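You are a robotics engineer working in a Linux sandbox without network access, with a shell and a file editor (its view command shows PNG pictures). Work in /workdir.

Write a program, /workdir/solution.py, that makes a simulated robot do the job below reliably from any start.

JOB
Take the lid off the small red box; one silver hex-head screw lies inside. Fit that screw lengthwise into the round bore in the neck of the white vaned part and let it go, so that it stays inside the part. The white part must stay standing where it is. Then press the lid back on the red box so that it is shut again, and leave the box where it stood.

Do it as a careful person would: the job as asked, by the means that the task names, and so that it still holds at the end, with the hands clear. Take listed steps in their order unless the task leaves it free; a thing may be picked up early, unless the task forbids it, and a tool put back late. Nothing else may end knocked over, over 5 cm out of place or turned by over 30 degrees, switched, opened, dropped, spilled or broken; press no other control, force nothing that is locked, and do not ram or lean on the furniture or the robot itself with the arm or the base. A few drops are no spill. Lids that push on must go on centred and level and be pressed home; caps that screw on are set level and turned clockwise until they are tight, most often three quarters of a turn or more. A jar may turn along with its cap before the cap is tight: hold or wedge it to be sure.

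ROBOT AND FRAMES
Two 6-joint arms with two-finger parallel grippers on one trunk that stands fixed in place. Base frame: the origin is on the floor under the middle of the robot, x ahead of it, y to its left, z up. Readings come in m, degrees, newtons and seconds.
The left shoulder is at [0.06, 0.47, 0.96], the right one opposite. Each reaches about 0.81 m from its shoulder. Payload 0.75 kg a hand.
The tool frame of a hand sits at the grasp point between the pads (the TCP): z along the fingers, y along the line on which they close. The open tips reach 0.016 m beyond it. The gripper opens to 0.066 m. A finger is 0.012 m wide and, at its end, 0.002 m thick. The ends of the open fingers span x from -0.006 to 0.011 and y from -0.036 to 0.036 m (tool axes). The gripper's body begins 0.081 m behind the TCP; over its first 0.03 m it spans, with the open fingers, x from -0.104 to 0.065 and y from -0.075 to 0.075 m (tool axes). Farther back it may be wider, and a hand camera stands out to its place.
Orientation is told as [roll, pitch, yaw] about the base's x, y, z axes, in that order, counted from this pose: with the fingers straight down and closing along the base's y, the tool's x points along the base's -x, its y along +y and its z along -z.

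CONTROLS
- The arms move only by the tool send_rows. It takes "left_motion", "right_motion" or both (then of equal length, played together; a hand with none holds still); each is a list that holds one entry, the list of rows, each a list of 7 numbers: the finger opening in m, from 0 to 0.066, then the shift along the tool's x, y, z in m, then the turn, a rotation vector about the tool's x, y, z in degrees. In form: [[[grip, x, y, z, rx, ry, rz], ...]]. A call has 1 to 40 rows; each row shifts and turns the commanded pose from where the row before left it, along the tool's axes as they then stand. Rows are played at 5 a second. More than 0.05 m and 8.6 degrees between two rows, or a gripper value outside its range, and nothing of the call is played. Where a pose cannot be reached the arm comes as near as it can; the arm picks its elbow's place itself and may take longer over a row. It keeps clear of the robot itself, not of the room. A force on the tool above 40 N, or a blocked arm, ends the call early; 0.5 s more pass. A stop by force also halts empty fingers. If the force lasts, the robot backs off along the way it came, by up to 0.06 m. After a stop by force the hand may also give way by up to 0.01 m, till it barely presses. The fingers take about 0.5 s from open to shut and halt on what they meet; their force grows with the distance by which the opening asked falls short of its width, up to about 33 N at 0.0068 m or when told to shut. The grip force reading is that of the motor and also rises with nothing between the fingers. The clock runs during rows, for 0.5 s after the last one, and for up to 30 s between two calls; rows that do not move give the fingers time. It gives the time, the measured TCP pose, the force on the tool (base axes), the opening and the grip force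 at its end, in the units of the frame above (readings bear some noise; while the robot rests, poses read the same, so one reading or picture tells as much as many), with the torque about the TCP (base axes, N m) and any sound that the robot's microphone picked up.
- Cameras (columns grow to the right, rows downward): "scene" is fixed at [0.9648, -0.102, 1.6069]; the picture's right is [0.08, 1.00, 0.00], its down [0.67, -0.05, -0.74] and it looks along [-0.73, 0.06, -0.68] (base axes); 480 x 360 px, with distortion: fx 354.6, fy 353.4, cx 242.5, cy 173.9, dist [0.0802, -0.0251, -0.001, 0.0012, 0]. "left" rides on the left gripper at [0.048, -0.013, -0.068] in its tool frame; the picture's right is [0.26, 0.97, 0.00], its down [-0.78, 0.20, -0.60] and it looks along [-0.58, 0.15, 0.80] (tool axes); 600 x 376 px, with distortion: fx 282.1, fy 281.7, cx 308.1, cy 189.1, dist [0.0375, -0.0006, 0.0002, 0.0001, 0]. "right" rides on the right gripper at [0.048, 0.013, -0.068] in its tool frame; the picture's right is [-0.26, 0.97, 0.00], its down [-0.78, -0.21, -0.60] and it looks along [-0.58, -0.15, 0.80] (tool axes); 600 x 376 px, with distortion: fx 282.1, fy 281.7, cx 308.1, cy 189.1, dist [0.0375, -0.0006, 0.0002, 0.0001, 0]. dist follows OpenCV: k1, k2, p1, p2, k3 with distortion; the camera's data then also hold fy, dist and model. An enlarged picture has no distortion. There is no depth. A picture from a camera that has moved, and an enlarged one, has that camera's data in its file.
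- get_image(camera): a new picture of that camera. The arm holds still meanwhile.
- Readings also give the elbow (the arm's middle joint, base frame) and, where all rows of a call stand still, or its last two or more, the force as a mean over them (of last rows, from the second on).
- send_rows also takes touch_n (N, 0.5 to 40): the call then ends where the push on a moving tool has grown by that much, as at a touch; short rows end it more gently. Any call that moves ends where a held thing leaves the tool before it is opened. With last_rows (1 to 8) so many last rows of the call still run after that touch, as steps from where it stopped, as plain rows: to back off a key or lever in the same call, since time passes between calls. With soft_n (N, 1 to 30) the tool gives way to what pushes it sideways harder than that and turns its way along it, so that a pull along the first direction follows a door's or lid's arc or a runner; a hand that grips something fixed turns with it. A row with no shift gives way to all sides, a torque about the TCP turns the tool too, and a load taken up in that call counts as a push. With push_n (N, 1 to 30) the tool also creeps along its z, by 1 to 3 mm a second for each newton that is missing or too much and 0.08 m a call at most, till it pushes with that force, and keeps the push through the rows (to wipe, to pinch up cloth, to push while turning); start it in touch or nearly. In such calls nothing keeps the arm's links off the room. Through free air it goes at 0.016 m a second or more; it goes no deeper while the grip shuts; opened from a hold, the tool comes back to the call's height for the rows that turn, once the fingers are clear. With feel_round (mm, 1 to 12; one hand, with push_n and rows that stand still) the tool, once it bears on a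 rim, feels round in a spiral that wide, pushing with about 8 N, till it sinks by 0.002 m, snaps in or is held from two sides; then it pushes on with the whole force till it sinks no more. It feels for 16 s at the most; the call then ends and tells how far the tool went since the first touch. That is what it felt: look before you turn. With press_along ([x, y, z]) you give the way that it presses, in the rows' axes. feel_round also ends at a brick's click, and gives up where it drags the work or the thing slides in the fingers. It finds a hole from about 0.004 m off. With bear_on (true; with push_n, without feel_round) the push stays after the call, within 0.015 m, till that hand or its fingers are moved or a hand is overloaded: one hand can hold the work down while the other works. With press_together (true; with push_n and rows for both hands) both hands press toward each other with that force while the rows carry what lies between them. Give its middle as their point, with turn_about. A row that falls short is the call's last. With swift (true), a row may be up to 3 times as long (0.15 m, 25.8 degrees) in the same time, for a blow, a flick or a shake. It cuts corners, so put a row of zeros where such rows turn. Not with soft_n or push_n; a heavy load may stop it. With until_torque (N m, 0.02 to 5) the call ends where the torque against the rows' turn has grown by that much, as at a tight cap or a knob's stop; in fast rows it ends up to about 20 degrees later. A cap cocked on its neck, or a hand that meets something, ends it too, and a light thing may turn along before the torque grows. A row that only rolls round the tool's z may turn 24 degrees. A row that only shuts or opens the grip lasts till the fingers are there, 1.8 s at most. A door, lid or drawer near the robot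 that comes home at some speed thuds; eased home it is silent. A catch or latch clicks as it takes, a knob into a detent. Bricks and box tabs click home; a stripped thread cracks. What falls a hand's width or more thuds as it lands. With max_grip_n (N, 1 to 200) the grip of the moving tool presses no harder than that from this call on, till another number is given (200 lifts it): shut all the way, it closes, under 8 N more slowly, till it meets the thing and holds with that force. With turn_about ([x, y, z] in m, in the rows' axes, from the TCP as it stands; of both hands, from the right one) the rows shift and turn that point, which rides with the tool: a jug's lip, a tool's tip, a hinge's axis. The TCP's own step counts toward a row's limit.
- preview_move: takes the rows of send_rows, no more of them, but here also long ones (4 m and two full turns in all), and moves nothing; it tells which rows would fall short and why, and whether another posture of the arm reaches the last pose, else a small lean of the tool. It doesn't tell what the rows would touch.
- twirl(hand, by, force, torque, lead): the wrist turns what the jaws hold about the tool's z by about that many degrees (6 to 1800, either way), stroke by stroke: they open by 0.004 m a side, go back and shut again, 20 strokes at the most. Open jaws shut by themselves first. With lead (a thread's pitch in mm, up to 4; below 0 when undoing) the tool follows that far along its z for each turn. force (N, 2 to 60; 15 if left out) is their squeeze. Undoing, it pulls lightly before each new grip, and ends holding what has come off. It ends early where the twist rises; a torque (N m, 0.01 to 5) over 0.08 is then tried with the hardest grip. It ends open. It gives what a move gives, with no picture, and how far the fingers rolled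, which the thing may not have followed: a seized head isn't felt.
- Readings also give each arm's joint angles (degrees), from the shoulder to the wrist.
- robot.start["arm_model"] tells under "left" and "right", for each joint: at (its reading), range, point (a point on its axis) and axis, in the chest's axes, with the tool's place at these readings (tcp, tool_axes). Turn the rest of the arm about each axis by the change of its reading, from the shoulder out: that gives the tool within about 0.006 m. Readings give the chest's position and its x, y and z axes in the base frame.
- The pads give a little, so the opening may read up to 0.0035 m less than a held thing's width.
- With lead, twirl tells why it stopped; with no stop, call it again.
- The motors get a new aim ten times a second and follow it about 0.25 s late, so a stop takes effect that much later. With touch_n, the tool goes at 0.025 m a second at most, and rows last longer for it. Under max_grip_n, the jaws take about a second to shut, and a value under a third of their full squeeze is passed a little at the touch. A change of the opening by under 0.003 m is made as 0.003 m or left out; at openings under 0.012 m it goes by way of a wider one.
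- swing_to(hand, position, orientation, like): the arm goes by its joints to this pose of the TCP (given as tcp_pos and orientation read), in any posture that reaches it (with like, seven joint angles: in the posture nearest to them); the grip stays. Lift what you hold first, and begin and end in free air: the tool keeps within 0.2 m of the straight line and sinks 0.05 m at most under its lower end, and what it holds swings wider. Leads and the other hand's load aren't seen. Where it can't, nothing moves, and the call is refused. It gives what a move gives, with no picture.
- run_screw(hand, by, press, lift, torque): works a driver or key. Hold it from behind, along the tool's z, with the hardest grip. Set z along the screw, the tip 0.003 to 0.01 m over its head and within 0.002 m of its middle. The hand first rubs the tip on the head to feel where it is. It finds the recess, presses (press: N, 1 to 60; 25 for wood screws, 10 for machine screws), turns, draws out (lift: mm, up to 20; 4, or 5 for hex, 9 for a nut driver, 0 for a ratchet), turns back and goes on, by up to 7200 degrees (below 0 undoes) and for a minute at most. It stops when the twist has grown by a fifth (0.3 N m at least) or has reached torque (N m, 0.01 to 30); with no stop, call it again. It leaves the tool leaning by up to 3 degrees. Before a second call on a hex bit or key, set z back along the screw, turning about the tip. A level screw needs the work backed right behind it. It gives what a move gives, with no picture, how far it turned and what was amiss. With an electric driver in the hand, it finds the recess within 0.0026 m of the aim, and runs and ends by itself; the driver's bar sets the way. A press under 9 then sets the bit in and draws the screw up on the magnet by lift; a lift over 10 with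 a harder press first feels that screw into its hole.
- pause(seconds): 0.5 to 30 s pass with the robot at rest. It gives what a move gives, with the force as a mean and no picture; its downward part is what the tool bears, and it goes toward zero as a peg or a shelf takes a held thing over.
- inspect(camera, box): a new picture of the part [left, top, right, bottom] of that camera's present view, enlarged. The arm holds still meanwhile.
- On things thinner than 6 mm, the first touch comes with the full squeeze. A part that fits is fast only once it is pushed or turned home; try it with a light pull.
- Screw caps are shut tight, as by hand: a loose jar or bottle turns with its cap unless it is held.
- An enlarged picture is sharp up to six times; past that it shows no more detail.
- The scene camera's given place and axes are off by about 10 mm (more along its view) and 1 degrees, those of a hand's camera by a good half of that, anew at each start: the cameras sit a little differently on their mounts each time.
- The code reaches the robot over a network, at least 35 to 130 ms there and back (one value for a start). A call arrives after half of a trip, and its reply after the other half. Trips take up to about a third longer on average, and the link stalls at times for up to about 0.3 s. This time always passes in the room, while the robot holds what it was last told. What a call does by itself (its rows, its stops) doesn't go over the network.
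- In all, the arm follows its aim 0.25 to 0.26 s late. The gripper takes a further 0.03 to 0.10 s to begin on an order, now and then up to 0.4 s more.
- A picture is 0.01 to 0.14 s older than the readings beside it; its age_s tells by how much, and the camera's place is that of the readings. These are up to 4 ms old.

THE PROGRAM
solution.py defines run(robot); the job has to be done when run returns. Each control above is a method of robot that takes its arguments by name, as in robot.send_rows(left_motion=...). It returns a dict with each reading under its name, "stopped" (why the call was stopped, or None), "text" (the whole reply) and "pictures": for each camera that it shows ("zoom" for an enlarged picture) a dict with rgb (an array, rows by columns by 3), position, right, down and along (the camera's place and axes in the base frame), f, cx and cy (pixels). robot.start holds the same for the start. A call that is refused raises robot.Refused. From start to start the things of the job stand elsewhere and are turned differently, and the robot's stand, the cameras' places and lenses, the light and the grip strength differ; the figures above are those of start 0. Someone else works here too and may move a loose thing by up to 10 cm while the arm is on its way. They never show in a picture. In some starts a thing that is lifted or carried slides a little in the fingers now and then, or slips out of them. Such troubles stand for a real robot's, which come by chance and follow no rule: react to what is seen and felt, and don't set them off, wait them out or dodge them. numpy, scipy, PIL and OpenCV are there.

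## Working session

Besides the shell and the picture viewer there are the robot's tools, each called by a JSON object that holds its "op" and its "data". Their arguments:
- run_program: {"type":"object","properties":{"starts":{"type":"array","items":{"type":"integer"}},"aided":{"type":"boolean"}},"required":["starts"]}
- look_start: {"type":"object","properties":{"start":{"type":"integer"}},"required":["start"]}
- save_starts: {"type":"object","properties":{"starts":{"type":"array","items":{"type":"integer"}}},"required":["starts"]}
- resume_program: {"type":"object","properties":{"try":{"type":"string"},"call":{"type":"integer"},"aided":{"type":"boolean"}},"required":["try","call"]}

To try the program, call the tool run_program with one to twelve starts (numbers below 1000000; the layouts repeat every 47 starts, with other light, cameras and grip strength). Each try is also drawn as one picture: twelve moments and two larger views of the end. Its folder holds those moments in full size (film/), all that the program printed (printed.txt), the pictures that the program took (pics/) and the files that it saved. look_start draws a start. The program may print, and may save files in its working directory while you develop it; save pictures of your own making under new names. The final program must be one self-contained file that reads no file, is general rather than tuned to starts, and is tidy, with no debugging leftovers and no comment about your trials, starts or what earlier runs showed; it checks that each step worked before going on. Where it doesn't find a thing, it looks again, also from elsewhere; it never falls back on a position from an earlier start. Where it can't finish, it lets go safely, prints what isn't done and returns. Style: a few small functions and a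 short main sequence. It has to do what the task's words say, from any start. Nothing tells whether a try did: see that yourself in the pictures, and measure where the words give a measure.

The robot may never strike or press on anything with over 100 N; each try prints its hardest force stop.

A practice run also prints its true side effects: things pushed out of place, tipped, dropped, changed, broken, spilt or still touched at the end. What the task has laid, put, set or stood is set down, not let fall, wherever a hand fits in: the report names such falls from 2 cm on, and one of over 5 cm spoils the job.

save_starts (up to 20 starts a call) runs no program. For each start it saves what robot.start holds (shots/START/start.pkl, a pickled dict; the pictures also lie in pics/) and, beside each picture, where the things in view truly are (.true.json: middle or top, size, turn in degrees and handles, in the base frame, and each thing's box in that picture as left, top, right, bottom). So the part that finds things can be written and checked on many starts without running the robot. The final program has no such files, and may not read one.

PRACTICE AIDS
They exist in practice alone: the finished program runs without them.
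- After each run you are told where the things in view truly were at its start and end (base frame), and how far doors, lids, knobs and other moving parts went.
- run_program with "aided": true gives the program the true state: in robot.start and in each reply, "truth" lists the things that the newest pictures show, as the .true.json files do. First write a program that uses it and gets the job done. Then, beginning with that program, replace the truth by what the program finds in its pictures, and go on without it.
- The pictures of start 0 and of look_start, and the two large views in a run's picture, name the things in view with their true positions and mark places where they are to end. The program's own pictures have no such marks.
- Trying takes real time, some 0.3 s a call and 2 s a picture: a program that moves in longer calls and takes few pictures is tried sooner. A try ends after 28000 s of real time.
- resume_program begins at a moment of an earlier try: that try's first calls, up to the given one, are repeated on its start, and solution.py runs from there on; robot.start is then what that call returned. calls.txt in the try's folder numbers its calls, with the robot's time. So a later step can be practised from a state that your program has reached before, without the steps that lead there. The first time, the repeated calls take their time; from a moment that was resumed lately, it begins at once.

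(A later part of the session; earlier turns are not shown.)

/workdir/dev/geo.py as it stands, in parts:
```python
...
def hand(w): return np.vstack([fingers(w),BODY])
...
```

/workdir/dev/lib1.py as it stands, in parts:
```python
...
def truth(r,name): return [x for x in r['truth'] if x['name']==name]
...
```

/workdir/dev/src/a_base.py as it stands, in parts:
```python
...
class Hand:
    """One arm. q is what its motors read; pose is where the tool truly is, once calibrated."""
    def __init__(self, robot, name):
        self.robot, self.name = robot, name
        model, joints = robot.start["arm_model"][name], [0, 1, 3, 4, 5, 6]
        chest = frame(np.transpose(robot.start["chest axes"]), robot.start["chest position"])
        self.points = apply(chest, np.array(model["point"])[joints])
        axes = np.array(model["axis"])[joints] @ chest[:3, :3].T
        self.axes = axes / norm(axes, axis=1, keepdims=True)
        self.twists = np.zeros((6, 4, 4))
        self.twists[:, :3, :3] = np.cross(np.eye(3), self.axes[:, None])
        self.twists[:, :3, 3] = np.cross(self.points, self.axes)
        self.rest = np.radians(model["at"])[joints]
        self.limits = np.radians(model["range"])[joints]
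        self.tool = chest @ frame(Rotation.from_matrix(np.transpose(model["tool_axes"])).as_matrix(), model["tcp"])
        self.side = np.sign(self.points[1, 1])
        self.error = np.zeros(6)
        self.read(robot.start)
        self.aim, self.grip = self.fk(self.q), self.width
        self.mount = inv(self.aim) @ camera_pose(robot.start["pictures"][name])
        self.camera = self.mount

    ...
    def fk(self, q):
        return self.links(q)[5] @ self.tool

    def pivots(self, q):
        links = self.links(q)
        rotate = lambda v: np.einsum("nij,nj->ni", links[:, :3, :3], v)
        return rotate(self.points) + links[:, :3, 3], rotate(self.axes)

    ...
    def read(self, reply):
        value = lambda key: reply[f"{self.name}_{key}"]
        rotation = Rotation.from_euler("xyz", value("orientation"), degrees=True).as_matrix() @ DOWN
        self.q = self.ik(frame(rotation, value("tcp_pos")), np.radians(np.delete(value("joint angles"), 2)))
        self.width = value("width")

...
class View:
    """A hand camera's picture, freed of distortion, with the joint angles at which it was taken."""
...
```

{"op": "run_program", "data": {"starts": [0,1,3,5,10,17,21,27,33,42,43,46], "aided": true}}

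```text
start 0: the program ran to its end; ended at 168 s after 48 calls; force stops 0; side effects: none; picture: runs/021_start0/film.png
truly, at the start (base frame, m): parts box middle [0.43, 0.073, 0.802], turned -90.0 degrees; calibration master middle [0.367, 0.327, 0.86], turned 79.0 degrees; parts box lid middle [0.43, 0.073, 0.835], turned -90.0 degrees; wing nut middle [0.37, 0.423, 0.79], turned -90.0 degrees
truly, at the end (base frame, m): parts box middle [0.43, 0.073, 0.802], turned -90.0 degrees; calibration master middle [0.367, 0.327, 0.86], turned 79.0 degrees; wing nut middle [0.37, 0.423, 0.79], turned -90.0 degrees; parts box lid middle [0.43, 0.073, 0.835], turned -90.0 degrees
truly, parts that move: camera box data socket slides from 0 (shut) to 0 (open) mm: -0 at the start, -0 to -0 on the way, -0 at the end
left high 21
left low 15
right high 18
right low 10

start 1: the program ran to its end; ended at 171 s after 49 calls; force stops 0; side effects: none; picture: runs/021_start1/film.png
truly, at the start (base frame, m): parts box middle [0.38, -0.11, 0.802], turned -90.0 degrees; calibration master middle [0.433, 0.131, 0.86], turned 160.0 degrees; parts box lid middle [0.38, -0.11, 0.835], turned -90.0 degrees; wing nut middle [0.32, 0.24, 0.79], turned -90.0 degrees; swirler casting middle [0.56, -0.135, 0.86], turned 170.0 degrees; swirler casting middle [0.57, 0.005, 0.86], turned -170.0 degrees
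truly, at the end (base frame, m): parts box middle [0.38, -0.11, 0.802], turned -90.0 degrees; calibration master middle [0.433, 0.131, 0.86], turned 160.0 degrees; wing nut middle [0.32, 0.24, 0.79], turned -90.0 degrees; parts box lid middle [0.38, -0.11, 0.835], turned -90.0 degrees
truly, parts that move: camera box data socket slides from 0 (shut) to 0 (open) mm: -0 at the start, -0 to -0 on the way, -0 at the end
left high 15
left low 10
right high 24
right low 20

start 3: the program ran to its end; ended at 159 s after 45 calls; force stops 0; side effects: none; picture: runs/021_start3/film.png
truly, at the start (base frame, m): parts box middle [0.48, -0.289, 0.802], turned -90.0 degrees; calibration master middle [0.512, 0.006, 0.86], turned -34.0 degrees; parts box lid middle [0.48, -0.289, 0.835], turned -90.0 degrees; green data cable middle [0.654, 0.291, 1.241]; grey trigger cable middle [0.654, 0.282, 1.27]; data plug middle [0.65, 0.226, 1.226], turned -120.0 degrees; trigger plug middle [0.659, 0.231, 1.268], turned -120.0 degrees
truly, at the end (base frame, m): parts box middle [0.48, -0.289, 0.802], turned -90.0 degrees; calibration master middle [0.512, 0.006, 0.86], turned -34.0 degrees; parts box lid middle [0.48, -0.289, 0.835], turned -90.0 degrees; green data cable middle [0.654, 0.291, 1.241]; data plug middle [0.65, 0.226, 1.226], turned -120.0 degrees; grey trigger cable middle [0.654, 0.282, 1.27]; trigger plug middle [0.659, 0.231, 1.268], turned -120.0 degrees
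truly, parts that move: camera box data socket slides from 0 (shut) to 0 (open) mm: -0 at the start, -0 to -0 on the way, -0 at the end; camera box trigger socket slides from 0 (shut) to 0 (open) mm: 0 at the start, 0 to 0 on the way, 0 at the end
left high 6
left low 0
right high 24
right low 21

start 5: the program ran to its end; ended at 178 s after 52 calls; force stops 0; side effects: none; picture: runs/021_start5/film.png
truly, at the start (base frame, m): parts box middle [0.43, 0.116, 0.802], turned -90.0 degrees; calibration master middle [0.376, 0.307, 0.86], turned 61.0 degrees; data plug middle [0.6, 0.326, 1.226], turned -120.0 degrees; trigger plug middle [0.609, 0.331, 1.268], turned -120.0 degrees; camera box data socket middle [0.629, 0.309, 1.226], slid to -0.0 (shut 0.0, open 0.0); camera box trigger socket middle [0.637, 0.315, 1.268], slid to 0.0 (shut 0.0, open 0.0); wing nut middle [0.37, 0.466, 0.79], turned -90.0 degrees; parts box lid middle [0.43, 0.116, 0.835], turned -90.0 degrees; scanner box middle [0.755, 0.342, 1.23], turned -120.0 degrees; black scanner lead middle [0.712, 0.547, 0.937]; batch card middle [0.6, -0.67, 0.891], turned -85.0 degrees
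truly, at the end (base frame, m): parts box middle [0.43, 0.116, 0.802], turned -90.0 degrees; calibration master middle [0.356, 0.26, 0.86], turned 61.0 degrees; data plug middle [0.6, 0.326, 1.226], turned -120.0 degrees; wing nut middle [0.37, 0.466, 0.79], turned -90.0 degrees; grey trigger cable middle [0.604, 0.382, 1.27]; trigger plug middle [0.609, 0.331, 1.268], turned -120.0 degrees; camera box data socket middle [0.629, 0.309, 1.226], slid to -0.0 (shut 0.0, open 0.0); camera box trigger socket middle [0.637, 0.315, 1.268], slid to 0.0 (shut 0.0, open 0.0); parts box lid middle [0.43, 0.116, 0.835], turned -90.0 degrees
truly, parts that move: camera box data socket slides from 0 (shut) to 0 (open) mm: -0 at the start, -0 to -0 on the way, -0 at the end; camera box trigger socket slides from 0 (shut) to 0 (open) mm: 0 at the start, 0 to 0 on the way, 0 at the end
left high 23
left low 15
right high 16
right low 2

start 10: the program ran to its end; ended at 165 s after 47 calls; force stops 0; side effects: none; picture: runs/021_start10/film.png
truly, at the start (base frame, m): parts box middle [0.372, 0.0, 0.802], turned -90.0 degrees; calibration master middle [0.457, 0.15, 0.86], turned 33.0 degrees; parts box lid middle [0.372, 0.0, 0.835], turned -90.0 degrees; wing nut middle [0.312, 0.35, 0.79], turned -90.0 degrees; swirler casting middle [0.61, -0.085, 0.86], turned 170.0 degrees; swirler casting middle [0.62, 0.055, 0.86], turned -170.0 degrees
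truly, at the end (base frame, m): parts box middle [0.372, 0.0, 0.802], turned -90.0 degrees; calibration master middle [0.457, 0.15, 0.86], turned 33.0 degrees; wing nut middle [0.312, 0.35, 0.79], turned -90.0 degrees
truly, parts that move: camera box data socket slides from 0 (shut) to 0 (open) mm: -0 at the start, -0 to -0 on the way, -0 at the end
left high 25
left low 18
right high 24
right low 19

start 17: the program ran to its end; ended at 171 s after 49 calls; force stops 0; side effects: none; picture: runs/021_start17/film.png
truly, at the start (base frame, m): parts box middle [0.43, -0.092, 0.802], turned -90.0 degrees; calibration master middle [0.332, 0.146, 0.86], turned 17.0 degrees; parts box lid middle [0.43, -0.092, 0.835], turned -90.0 degrees; wing nut middle [0.37, 0.258, 0.79], turned -90.0 degrees; swirler casting middle [0.61, -0.085, 0.86], turned 170.0 degrees; swirler casting middle [0.62, 0.055, 0.86], turned -170.0 degrees
truly, at the end (base frame, m): parts box middle [0.43, -0.092, 0.802], turned -90.0 degrees; calibration master middle [0.332, 0.146, 0.86], turned 17.0 degrees; wing nut middle [0.37, 0.258, 0.79], turned -90.0 degrees; parts box lid middle [0.43, -0.092, 0.835], turned -90.0 degrees
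truly, parts that move: camera box data socket slides from 0 (shut) to 0 (open) mm: -0 at the start, -0 to -0 on the way, -0 at the end
left high 14
left low 8
skip
right high 26
right low 20

start 21: the program ran to its end; ended at 164 s after 48 calls; force stops 0; side effects: none; picture: runs/021_start21/film.png
truly, at the start (base frame, m): parts box middle [0.41, -0.05, 0.802], turned -90.0 degrees; calibration master middle [0.477, 0.222, 0.86], turned 85.0 degrees; parts box lid middle [0.41, -0.05, 0.835], turned -90.0 degrees; data plug middle [0.55, 0.276, 1.226], turned -120.0 degrees; trigger plug middle [0.559, 0.281, 1.268], turned -120.0 degrees; green data cable middle [0.554, 0.341, 1.241]; grey trigger cable middle [0.554, 0.332, 1.27]; wing nut middle [0.35, 0.3, 0.79], turned -90.0 degrees; swirler casting middle [0.56, -0.135, 0.86], turned 170.0 degrees; swirler casting middle [0.57, 0.005, 0.86], turned -170.0 degrees
truly, at the end (base frame, m): parts box middle [0.41, -0.05, 0.802], turned -90.0 degrees; calibration master middle [0.477, 0.222, 0.86], turned 85.0 degrees; green data cable middle [0.554, 0.341, 1.241]; data plug middle [0.55, 0.276, 1.226], turned -120.0 degrees; grey trigger cable middle [0.554, 0.332, 1.27]; trigger plug middle [0.559, 0.281, 1.268], turned -120.0 degrees; wing nut middle [0.35, 0.3, 0.79], turned -90.0 degrees; parts box lid middle [0.41, -0.05, 0.835], turned -90.0 degrees
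left high 16
left low 10
right high 26
right low 20

start 27: the program ran to its end; ended at 135 s after 43 calls; force stops 0; side effects: none; picture: runs/021_start27/film.png
truly, at the start (base frame, m): parts box middle [0.545, -0.05, 0.802], turned -90.0 degrees; calibration master middle [0.43, 0.162, 0.86], turned 73.0 degrees; parts box lid middle [0.545, -0.05, 0.835], turned -90.0 degrees; data plug middle [0.65, 0.276, 1.226], turned -120.0 degrees
truly, at the end (base frame, m): parts box middle [0.545, -0.05, 0.802], turned -90.0 degrees; calibration master middle [0.43, 0.162, 0.86], turned 73.0 degrees; green data cable middle [0.654, 0.341, 1.241]; data plug middle [0.65, 0.276, 1.226], turned -120.0 degrees; grey trigger cable middle [0.654, 0.332, 1.27]; trigger plug middle [0.659, 0.281, 1.268], turned -120.0 degrees
truly, parts that move: camera box data socket slides from 0 (shut) to 0 (open) mm: -0 at the start, -0 to -0 on the way, -0 at the end
left high 10
skip
left low 2
skip
right high 18
right low 12

start 33: the program ran to its end; ended at 149 s after 43 calls; force stops 0; side effects: none; picture: runs/021_start33/film.png
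truly, at the start (base frame, m): parts box middle [0.43, -0.234, 0.802], turned -90.0 degrees; calibration master middle [0.375, -0.003, 0.86], turned -166.0 degrees; green data cable middle [0.604, 0.341, 1.241]; grey trigger cable middle [0.604, 0.332, 1.27]; black link cable middle [0.657, 0.439, 1.161]; data plug middle [0.6, 0.276, 1.226], turned -120.0 degrees; parts box lid middle [0.43, -0.234, 0.835], turned -90.0 degrees; trigger plug middle [0.609, 0.281, 1.268], turned -120.0 degrees; camera box data socket middle [0.629, 0.259, 1.226], slid to -0.0 (shut 0.0, open 0.0); camera box trigger socket middle [0.637, 0.265, 1.268], slid to 0.0 (shut 0.0, open 0.0); spray can button middle [0.605, 0.665, 0.927], slid to -0.0 (shut 0.0, open 0.004)
truly, at the end (base frame, m): parts box middle [0.43, -0.234, 0.802], turned -90.0 degrees; calibration master middle [0.375, -0.003, 0.86], turned -166.0 degrees; parts box lid middle [0.43, -0.234, 0.835], turned -90.0 degrees; green data cable middle [0.604, 0.341, 1.241]; data plug middle [0.6, 0.276, 1.226], turned -120.0 degrees; grey trigger cable middle [0.604, 0.332, 1.27]; trigger plug middle [0.609, 0.281, 1.268], turned -120.0 degrees; camera box data socket middle [0.629, 0.259, 1.226], slid to -0.0 (shut 0.0, open 0.0); black link cable middle [0.657, 0.439, 1.161]; camera box trigger socket middle [0.637, 0.265, 1.268], slid to 0.0 (shut 0.0, open 0.0)
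truly, parts that move: camera box data socket slides from 0 (shut) to 0 (open) mm: -0 at the start, -0 to -0 on the way, -0 at the end; camera box trigger socket slides from 0 (shut) to 0 (open) mm: 0 at the start, 0 to 0 on the way, 0 at the end; spray can button slides from 0 (shut) to 4 (open) mm: -0 at the start, -0 to -0 on the way, -0 at the end
left high 6
left low 0
right high 24
right low 21

start 42: the program ran to its end; ended at 149 s after 43 calls; force stops 0; side effects: none; picture: runs/021_start42/film.png
truly, at the start (base frame, m): parts box middle [0.43, -0.223, 0.802], turned -90.0 degrees; calibration master middle [0.438, -0.062, 0.86], turned -13.0 degrees; green data cable middle [0.604, 0.341, 1.241]; grey trigger cable middle [0.604, 0.332, 1.27]; data plug middle [0.6, 0.276, 1.226], turned -120.0 degrees; trigger plug middle [0.609, 0.281, 1.268], turned -120.0 degrees; camera box data socket middle [0.629, 0.259, 1.226], slid to -0.0 (shut 0.0, open 0.0); spray can button middle [0.605, 0.665, 0.927], slid to -0.0 (shut 0.0, open 0.004); camera box trigger socket middle [0.637, 0.265, 1.268], slid to 0.0 (shut 0.0, open 0.0); parts box lid middle [0.43, -0.223, 0.835], turned -90.0 degrees; black scanner lead middle [0.712, 0.497, 0.937]; matting spray can middle [0.605, 0.665, 0.848], turned -90.0 degrees; scanner box middle [0.755, 0.292, 1.23], turned -120.0 degrees
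truly, at the end (base frame, m): parts box middle [0.43, -0.223, 0.802], turned -90.0 degrees; calibration master middle [0.509, -0.086, 0.86], turned -13.0 degrees; green data cable middle [0.604, 0.341, 1.241]; parts box lid middle [0.43, -0.223, 0.835], turned -90.0 degrees; data plug middle [0.6, 0.276, 1.226], turned -120.0 degrees; grey trigger cable middle [0.604, 0.332, 1.27]; trigger plug middle [0.609, 0.281, 1.268], turned -120.0 degrees; camera box data socket middle [0.629, 0.259, 1.226], slid to -0.0 (shut 0.0, open 0.0); camera box trigger socket middle [0.637, 0.265, 1.268], slid to 0.0 (shut 0.0, open 0.0); wing nut middle [0.37, 0.127, 0.79], turned -90.0 degrees
truly, parts that move: camera box data socket slides from 0 (shut) to 0 (open) mm: -0 at the start, -0 to -0 on the way, -0 at the end; spray can button slides from 0 (shut) to 4 (open) mm: -0 at the start, -0 to -0 on the way, -0 at the end; camera box trigger socket slides from 0 (shut) to 0 (open) mm: 0 at the start, 0 to 0 on the way, 0 at the end
left high 6
left low 0
right high 24
right low 21

start 43: the program ran to its end; ended at 118 s after 38 calls; force stops 0; side effects: none; picture: runs/021_start43/film.png
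truly, at the start (base frame, m): parts box middle [0.43, -0.172, 0.802], turned -90.0 degrees; calibration master middle [0.403, -0.046, 0.86], turned 4.0 degrees; parts box lid middle [0.43, -0.172, 0.835], turned -90.0 degrees; wing nut middle [0.37, 0.178, 0.79], turned -90.0 degrees; data plug middle [0.6, 0.276, 1.226], turned -120.0 degrees; camera box data socket middle [0.629, 0.259, 1.226], slid to -0.0 (shut 0.0, open 0.0); trigger plug middle [0.609, 0.281, 1.268], turned -120.0 degrees; swirler casting middle [0.62, 0.005, 0.86], turned -170.0 degrees; grey trigger cable middle [0.604, 0.332, 1.27]
truly, at the end (base frame, m): parts box middle [0.43, -0.172, 0.802], turned -90.0 degrees; calibration master middle [0.403, -0.046, 0.86], turned 4.0 degrees; green data cable middle [0.604, 0.341, 1.241]; data plug middle [0.6, 0.276, 1.226], turned -120.0 degrees; grey trigger cable middle [0.604, 0.332, 1.27]; parts box lid middle [0.43, -0.172, 0.835], turned -90.0 degrees; trigger plug middle [0.609, 0.281, 1.268], turned -120.0 degrees; camera box data socket middle [0.629, 0.259, 1.226], slid to -0.0 (shut 0.0, open 0.0); wing nut middle [0.37, 0.178, 0.79], turned -90.0 degrees; black link cable middle [0.657, 0.439, 1.161]
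truly, parts that move: camera box data socket slides from 0 (shut) to 0 (open) mm: -0 at the start, -0 to -0 on the way, -0 at the end
left high 8
left low 0
right high 24
right low 21
skip

start 46: the program crashed; ended at 3 s after 3 calls; force stops 0; side effects: none; picture: runs/021_start46/film.png
truly, at the start (base frame, m): parts box middle [0.414, -0.1, 0.802], turned -90.0 degrees; calibration master middle [0.422, 0.069, 0.86], turned 46.0 degrees; parts box lid middle [0.414, -0.1, 0.835], turned -90.0 degrees; wing nut middle [0.354, 0.25, 0.79], turned -90.0 degrees; swirler casting middle [0.56, -0.185, 0.86], turned 170.0 degrees; swirler casting middle [0.57, -0.045, 0.86], turned -170.0 degrees
truly, at the end (base frame, m): parts box middle [0.414, -0.1, 0.802], turned -90.0 degrees; calibration master middle [0.422, 0.069, 0.86], turned 46.0 degrees; wing nut middle [0.354, 0.25, 0.79], turned -90.0 degrees; parts box lid middle [0.414, -0.1, 0.835], turned -90.0 degrees; swirler casting middle [0.56, -0.185, 0.86], turned 170.0 degrees
Traceback (most recent call last):
  File "solution.py", line 340, in run
    swing(h,h.posture(frame(pointing(0,0),(.28,y*h.side,1.09))))
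    ~~~~~^^^^^^^^^^^^^^^^^^^^^^^^^^^^^^^^^^^^^^^^^^^^^^^^^^^^^^^
  File "solution.py", line 333, in swing
    q0=h.q; h.swing(q); LG.append((h.name,q0,h.q,h.command))
            ~~~~~~~^^^
  File "solution.py", line 212, in swing
    self.play(np.linspace(start, end, int(np.abs(end - start).sum() / 0.12) + 2)[1:])
    ~~~~~~~~~^^^^^^^^^^^^^^^^^^^^^^^^^^^^^^^^^^^^^^^^^^^^^^^^^^^^^^^^^^^^^^^^^^^^^^^^
  File "solution.py", line 190, in play
    return play({self: path}, **options)
  File "solution.py", line 232, in play
    reply = hand.robot.send_rows(**{f"{h.name}_motion": [r[first:first + 40]] for h, r in rows.items()}, **options)
Refused: 0.0661 is not a number from 0 to 0.066
```

```bash
cd /workdir; sed -i 's/self.aim, self.grip = self.fk(self.q), self.width/self.aim, self.grip = self.fk(self.q), OPEN/' dev/src/a_base.py
cat > dev/off.py <<'E'
import pickle,glob,sys,types,time
import numpy as np
np.set_printoptions(precision=2,suppress=True,linewidth=200)
for f in sorted(glob.glob('/workdir/dev/src/[a-s]_*.py')): exec(compile(open(f).read(),f,'exec'))
def load(run):
    st,D,LG=pickle.load(open(f'/workdir/runs/{run}/data.pkl','rb')); rb=types.SimpleNamespace(start=st)
    H={n:Hand(rb,n) for n in('left','right')}; V=[]
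    for d in D:
        h=H[d['hand']]; h.q=d['q']; h.width=d['width']; v=View(d['pic'],h); v.tag=d['tag']; v.truth={}
        for t in d['truth']: v.truth.setdefault(t['name'],[]).append(np.array(t['centre']))
        V.append(v)
    return H,V,LG
RUNS=[f'021_start{s}' for s in(0,1,3,5,10,17,21,27,33,42,43)]
def sheet(ims,cols,sc=1,name='/workdir/dev/v.png'):
    ims=[cv2.resize(np.clip(i if i.ndim==3 else np.dstack([i]*3),0,255).astype(np.uint8),None,fx=sc,fy=sc,interpolation=cv2.INTER_AREA if sc<1 else cv2.INTER_CUBIC) for i in ims]
    h=max(i.shape[0] for i in ims); w=max(i.shape[1] for i in ims); S=np.zeros((-(-len(ims)//cols)*h,cols*w,3),np.uint8)
    for k,i in enumerate(ims): S[k//cols*h:k//cols*h+i.shape[0],k%cols*w:k%cols*w+i.shape[1]]=i
    cv2.imwrite(name,S[:,:,::-1])
E
cat > dev/b1.py <<'E'
exec(open('/workdir/dev/off.py').read())
A=[];ims=[]
for run in RUNS:
    H,V,LG=load(run)
    for n,q0,q,qc in LG:
        h=H[n]; P,ax=h.pivots(q); M=h.fk(q); com=M[:3,3]-.13*M[:3,2]
        arm=lambda p:np.cross(ax,p-P)[:,2]
        A.append((np.degrees(qc-q),np.degrees(q-q0),arm(com),arm(P[2]),arm(P[4]),int(run[9:])))
    for n in H: ims.append(np.max([v.rgb for v in V if v.hand.name==n],0))
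L,dq,c,e,w,S=[np.array(x) for x in zip(*A)]
for j in range(6):
    k=np.abs(dq[:,j])>2; s=np.sign(dq[k,j]); M=np.c_[np.ones(k.sum()),s,c[k,j],s*np.abs(c[k,j])]
    x=np.linalg.lstsq(M,L[k,j],rcond=None)[0]; x0=np.linalg.lstsq(M[:,:2],L[k,j],rcond=None)[0]
    print(j,k.sum(),x,'res',(L[k,j]-M@x).std().round(2),'| const',x0,(L[k,j]-M[:,:2]@x0).std().round(2),'arm',c[k,j].min().round(2),c[k,j].max().round(2))
    print('    per start',*[np.linalg.lstsq(M[S[k]==t,:2],L[k,j][S[k]==t],rcond=None)[0] for t in np.unique(S)])
sheet(ims[:12],4,.6)
E
python3 dev/b1.py
```

```text
0 243 [-0.03  0.21  0.    0.  ] res 0.17 | const [-0.03  0.21] 0.17 arm 0.0 0.0
    per start [0.   0.14] [0.02 0.2 ] [-0.01  0.18] [-0.04  0.22] [-0.04  0.22] [-0.13  0.25] [-0.03  0.23] [-0.05  0.2 ] [-0.01  0.21] [0.02 0.19] [-0.11  0.25]
1 252 [0.27 0.17 3.6  2.26] res 0.2 | const [-0.8   0.64] 0.32 arm -0.6 -0.15
    per start [-0.87  0.7 ] [-0.71  0.66] [-0.82  0.64] [-0.74  0.64] [-0.91  0.67] [-0.85  0.67] [-0.79  0.68] [-0.93  0.62] [-0.66  0.52] [-0.73  0.61] [-0.78  0.62]
2 248 [-0.74  0.62 -1.2  -0.23] res 0.32 | const [-0.38  0.54] 0.32 arm -0.34 -0.16
    per start [-0.38  0.5 ] [-0.47  0.63] [-0.31  0.52] [-0.51  0.57] [-0.22  0.54] [-0.28  0.49] [-0.43  0.54] [-0.28  0.51] [-0.44  0.53] [-0.38  0.57] [-0.43  0.54]
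3 140 [-0.04  0.18  6.23  3.17] res 0.22 | const [-0.07  0.29] 0.27 arm -0.04 0.04
    per start [-0.03  0.33] [0.04 0.32] [-0.14  0.31] [-0.03  0.29] [-0.13  0.37] [-0.09  0.21] [0.01 0.24] [-0.2   0.31] [-0.11  0.26] [-0.1   0.26] [-0.02  0.42]
4 227 [-0.    0.3   2.82 -0.53] res 0.23 | const [-0.02  0.31] 0.23 arm -0.05 0.02
    per start [-0.03  0.34] [-0.01  0.3 ] [-0.    0.37] [0.05 0.28] [-0.16  0.39] [-0.03  0.29] [-0.11  0.32] [-0.12  0.36] [-0.    0.26] [0.04 0.29] [0.11 0.27]
5 253 [  -0.01    0.25 -489.52  174.45] res 0.26 | const [-0.01  0.25] 0.26 arm -0.0 0.0
    per start [0.04 0.3 ] [0.04 0.28] [0.01 0.27] [-0.06  0.26] [0.02 0.27] [-0.04  0.2 ] [-0.04  0.19] [-0.03  0.31] [-0.01  0.25] [0.04 0.24] [-0.1   0.22]
```

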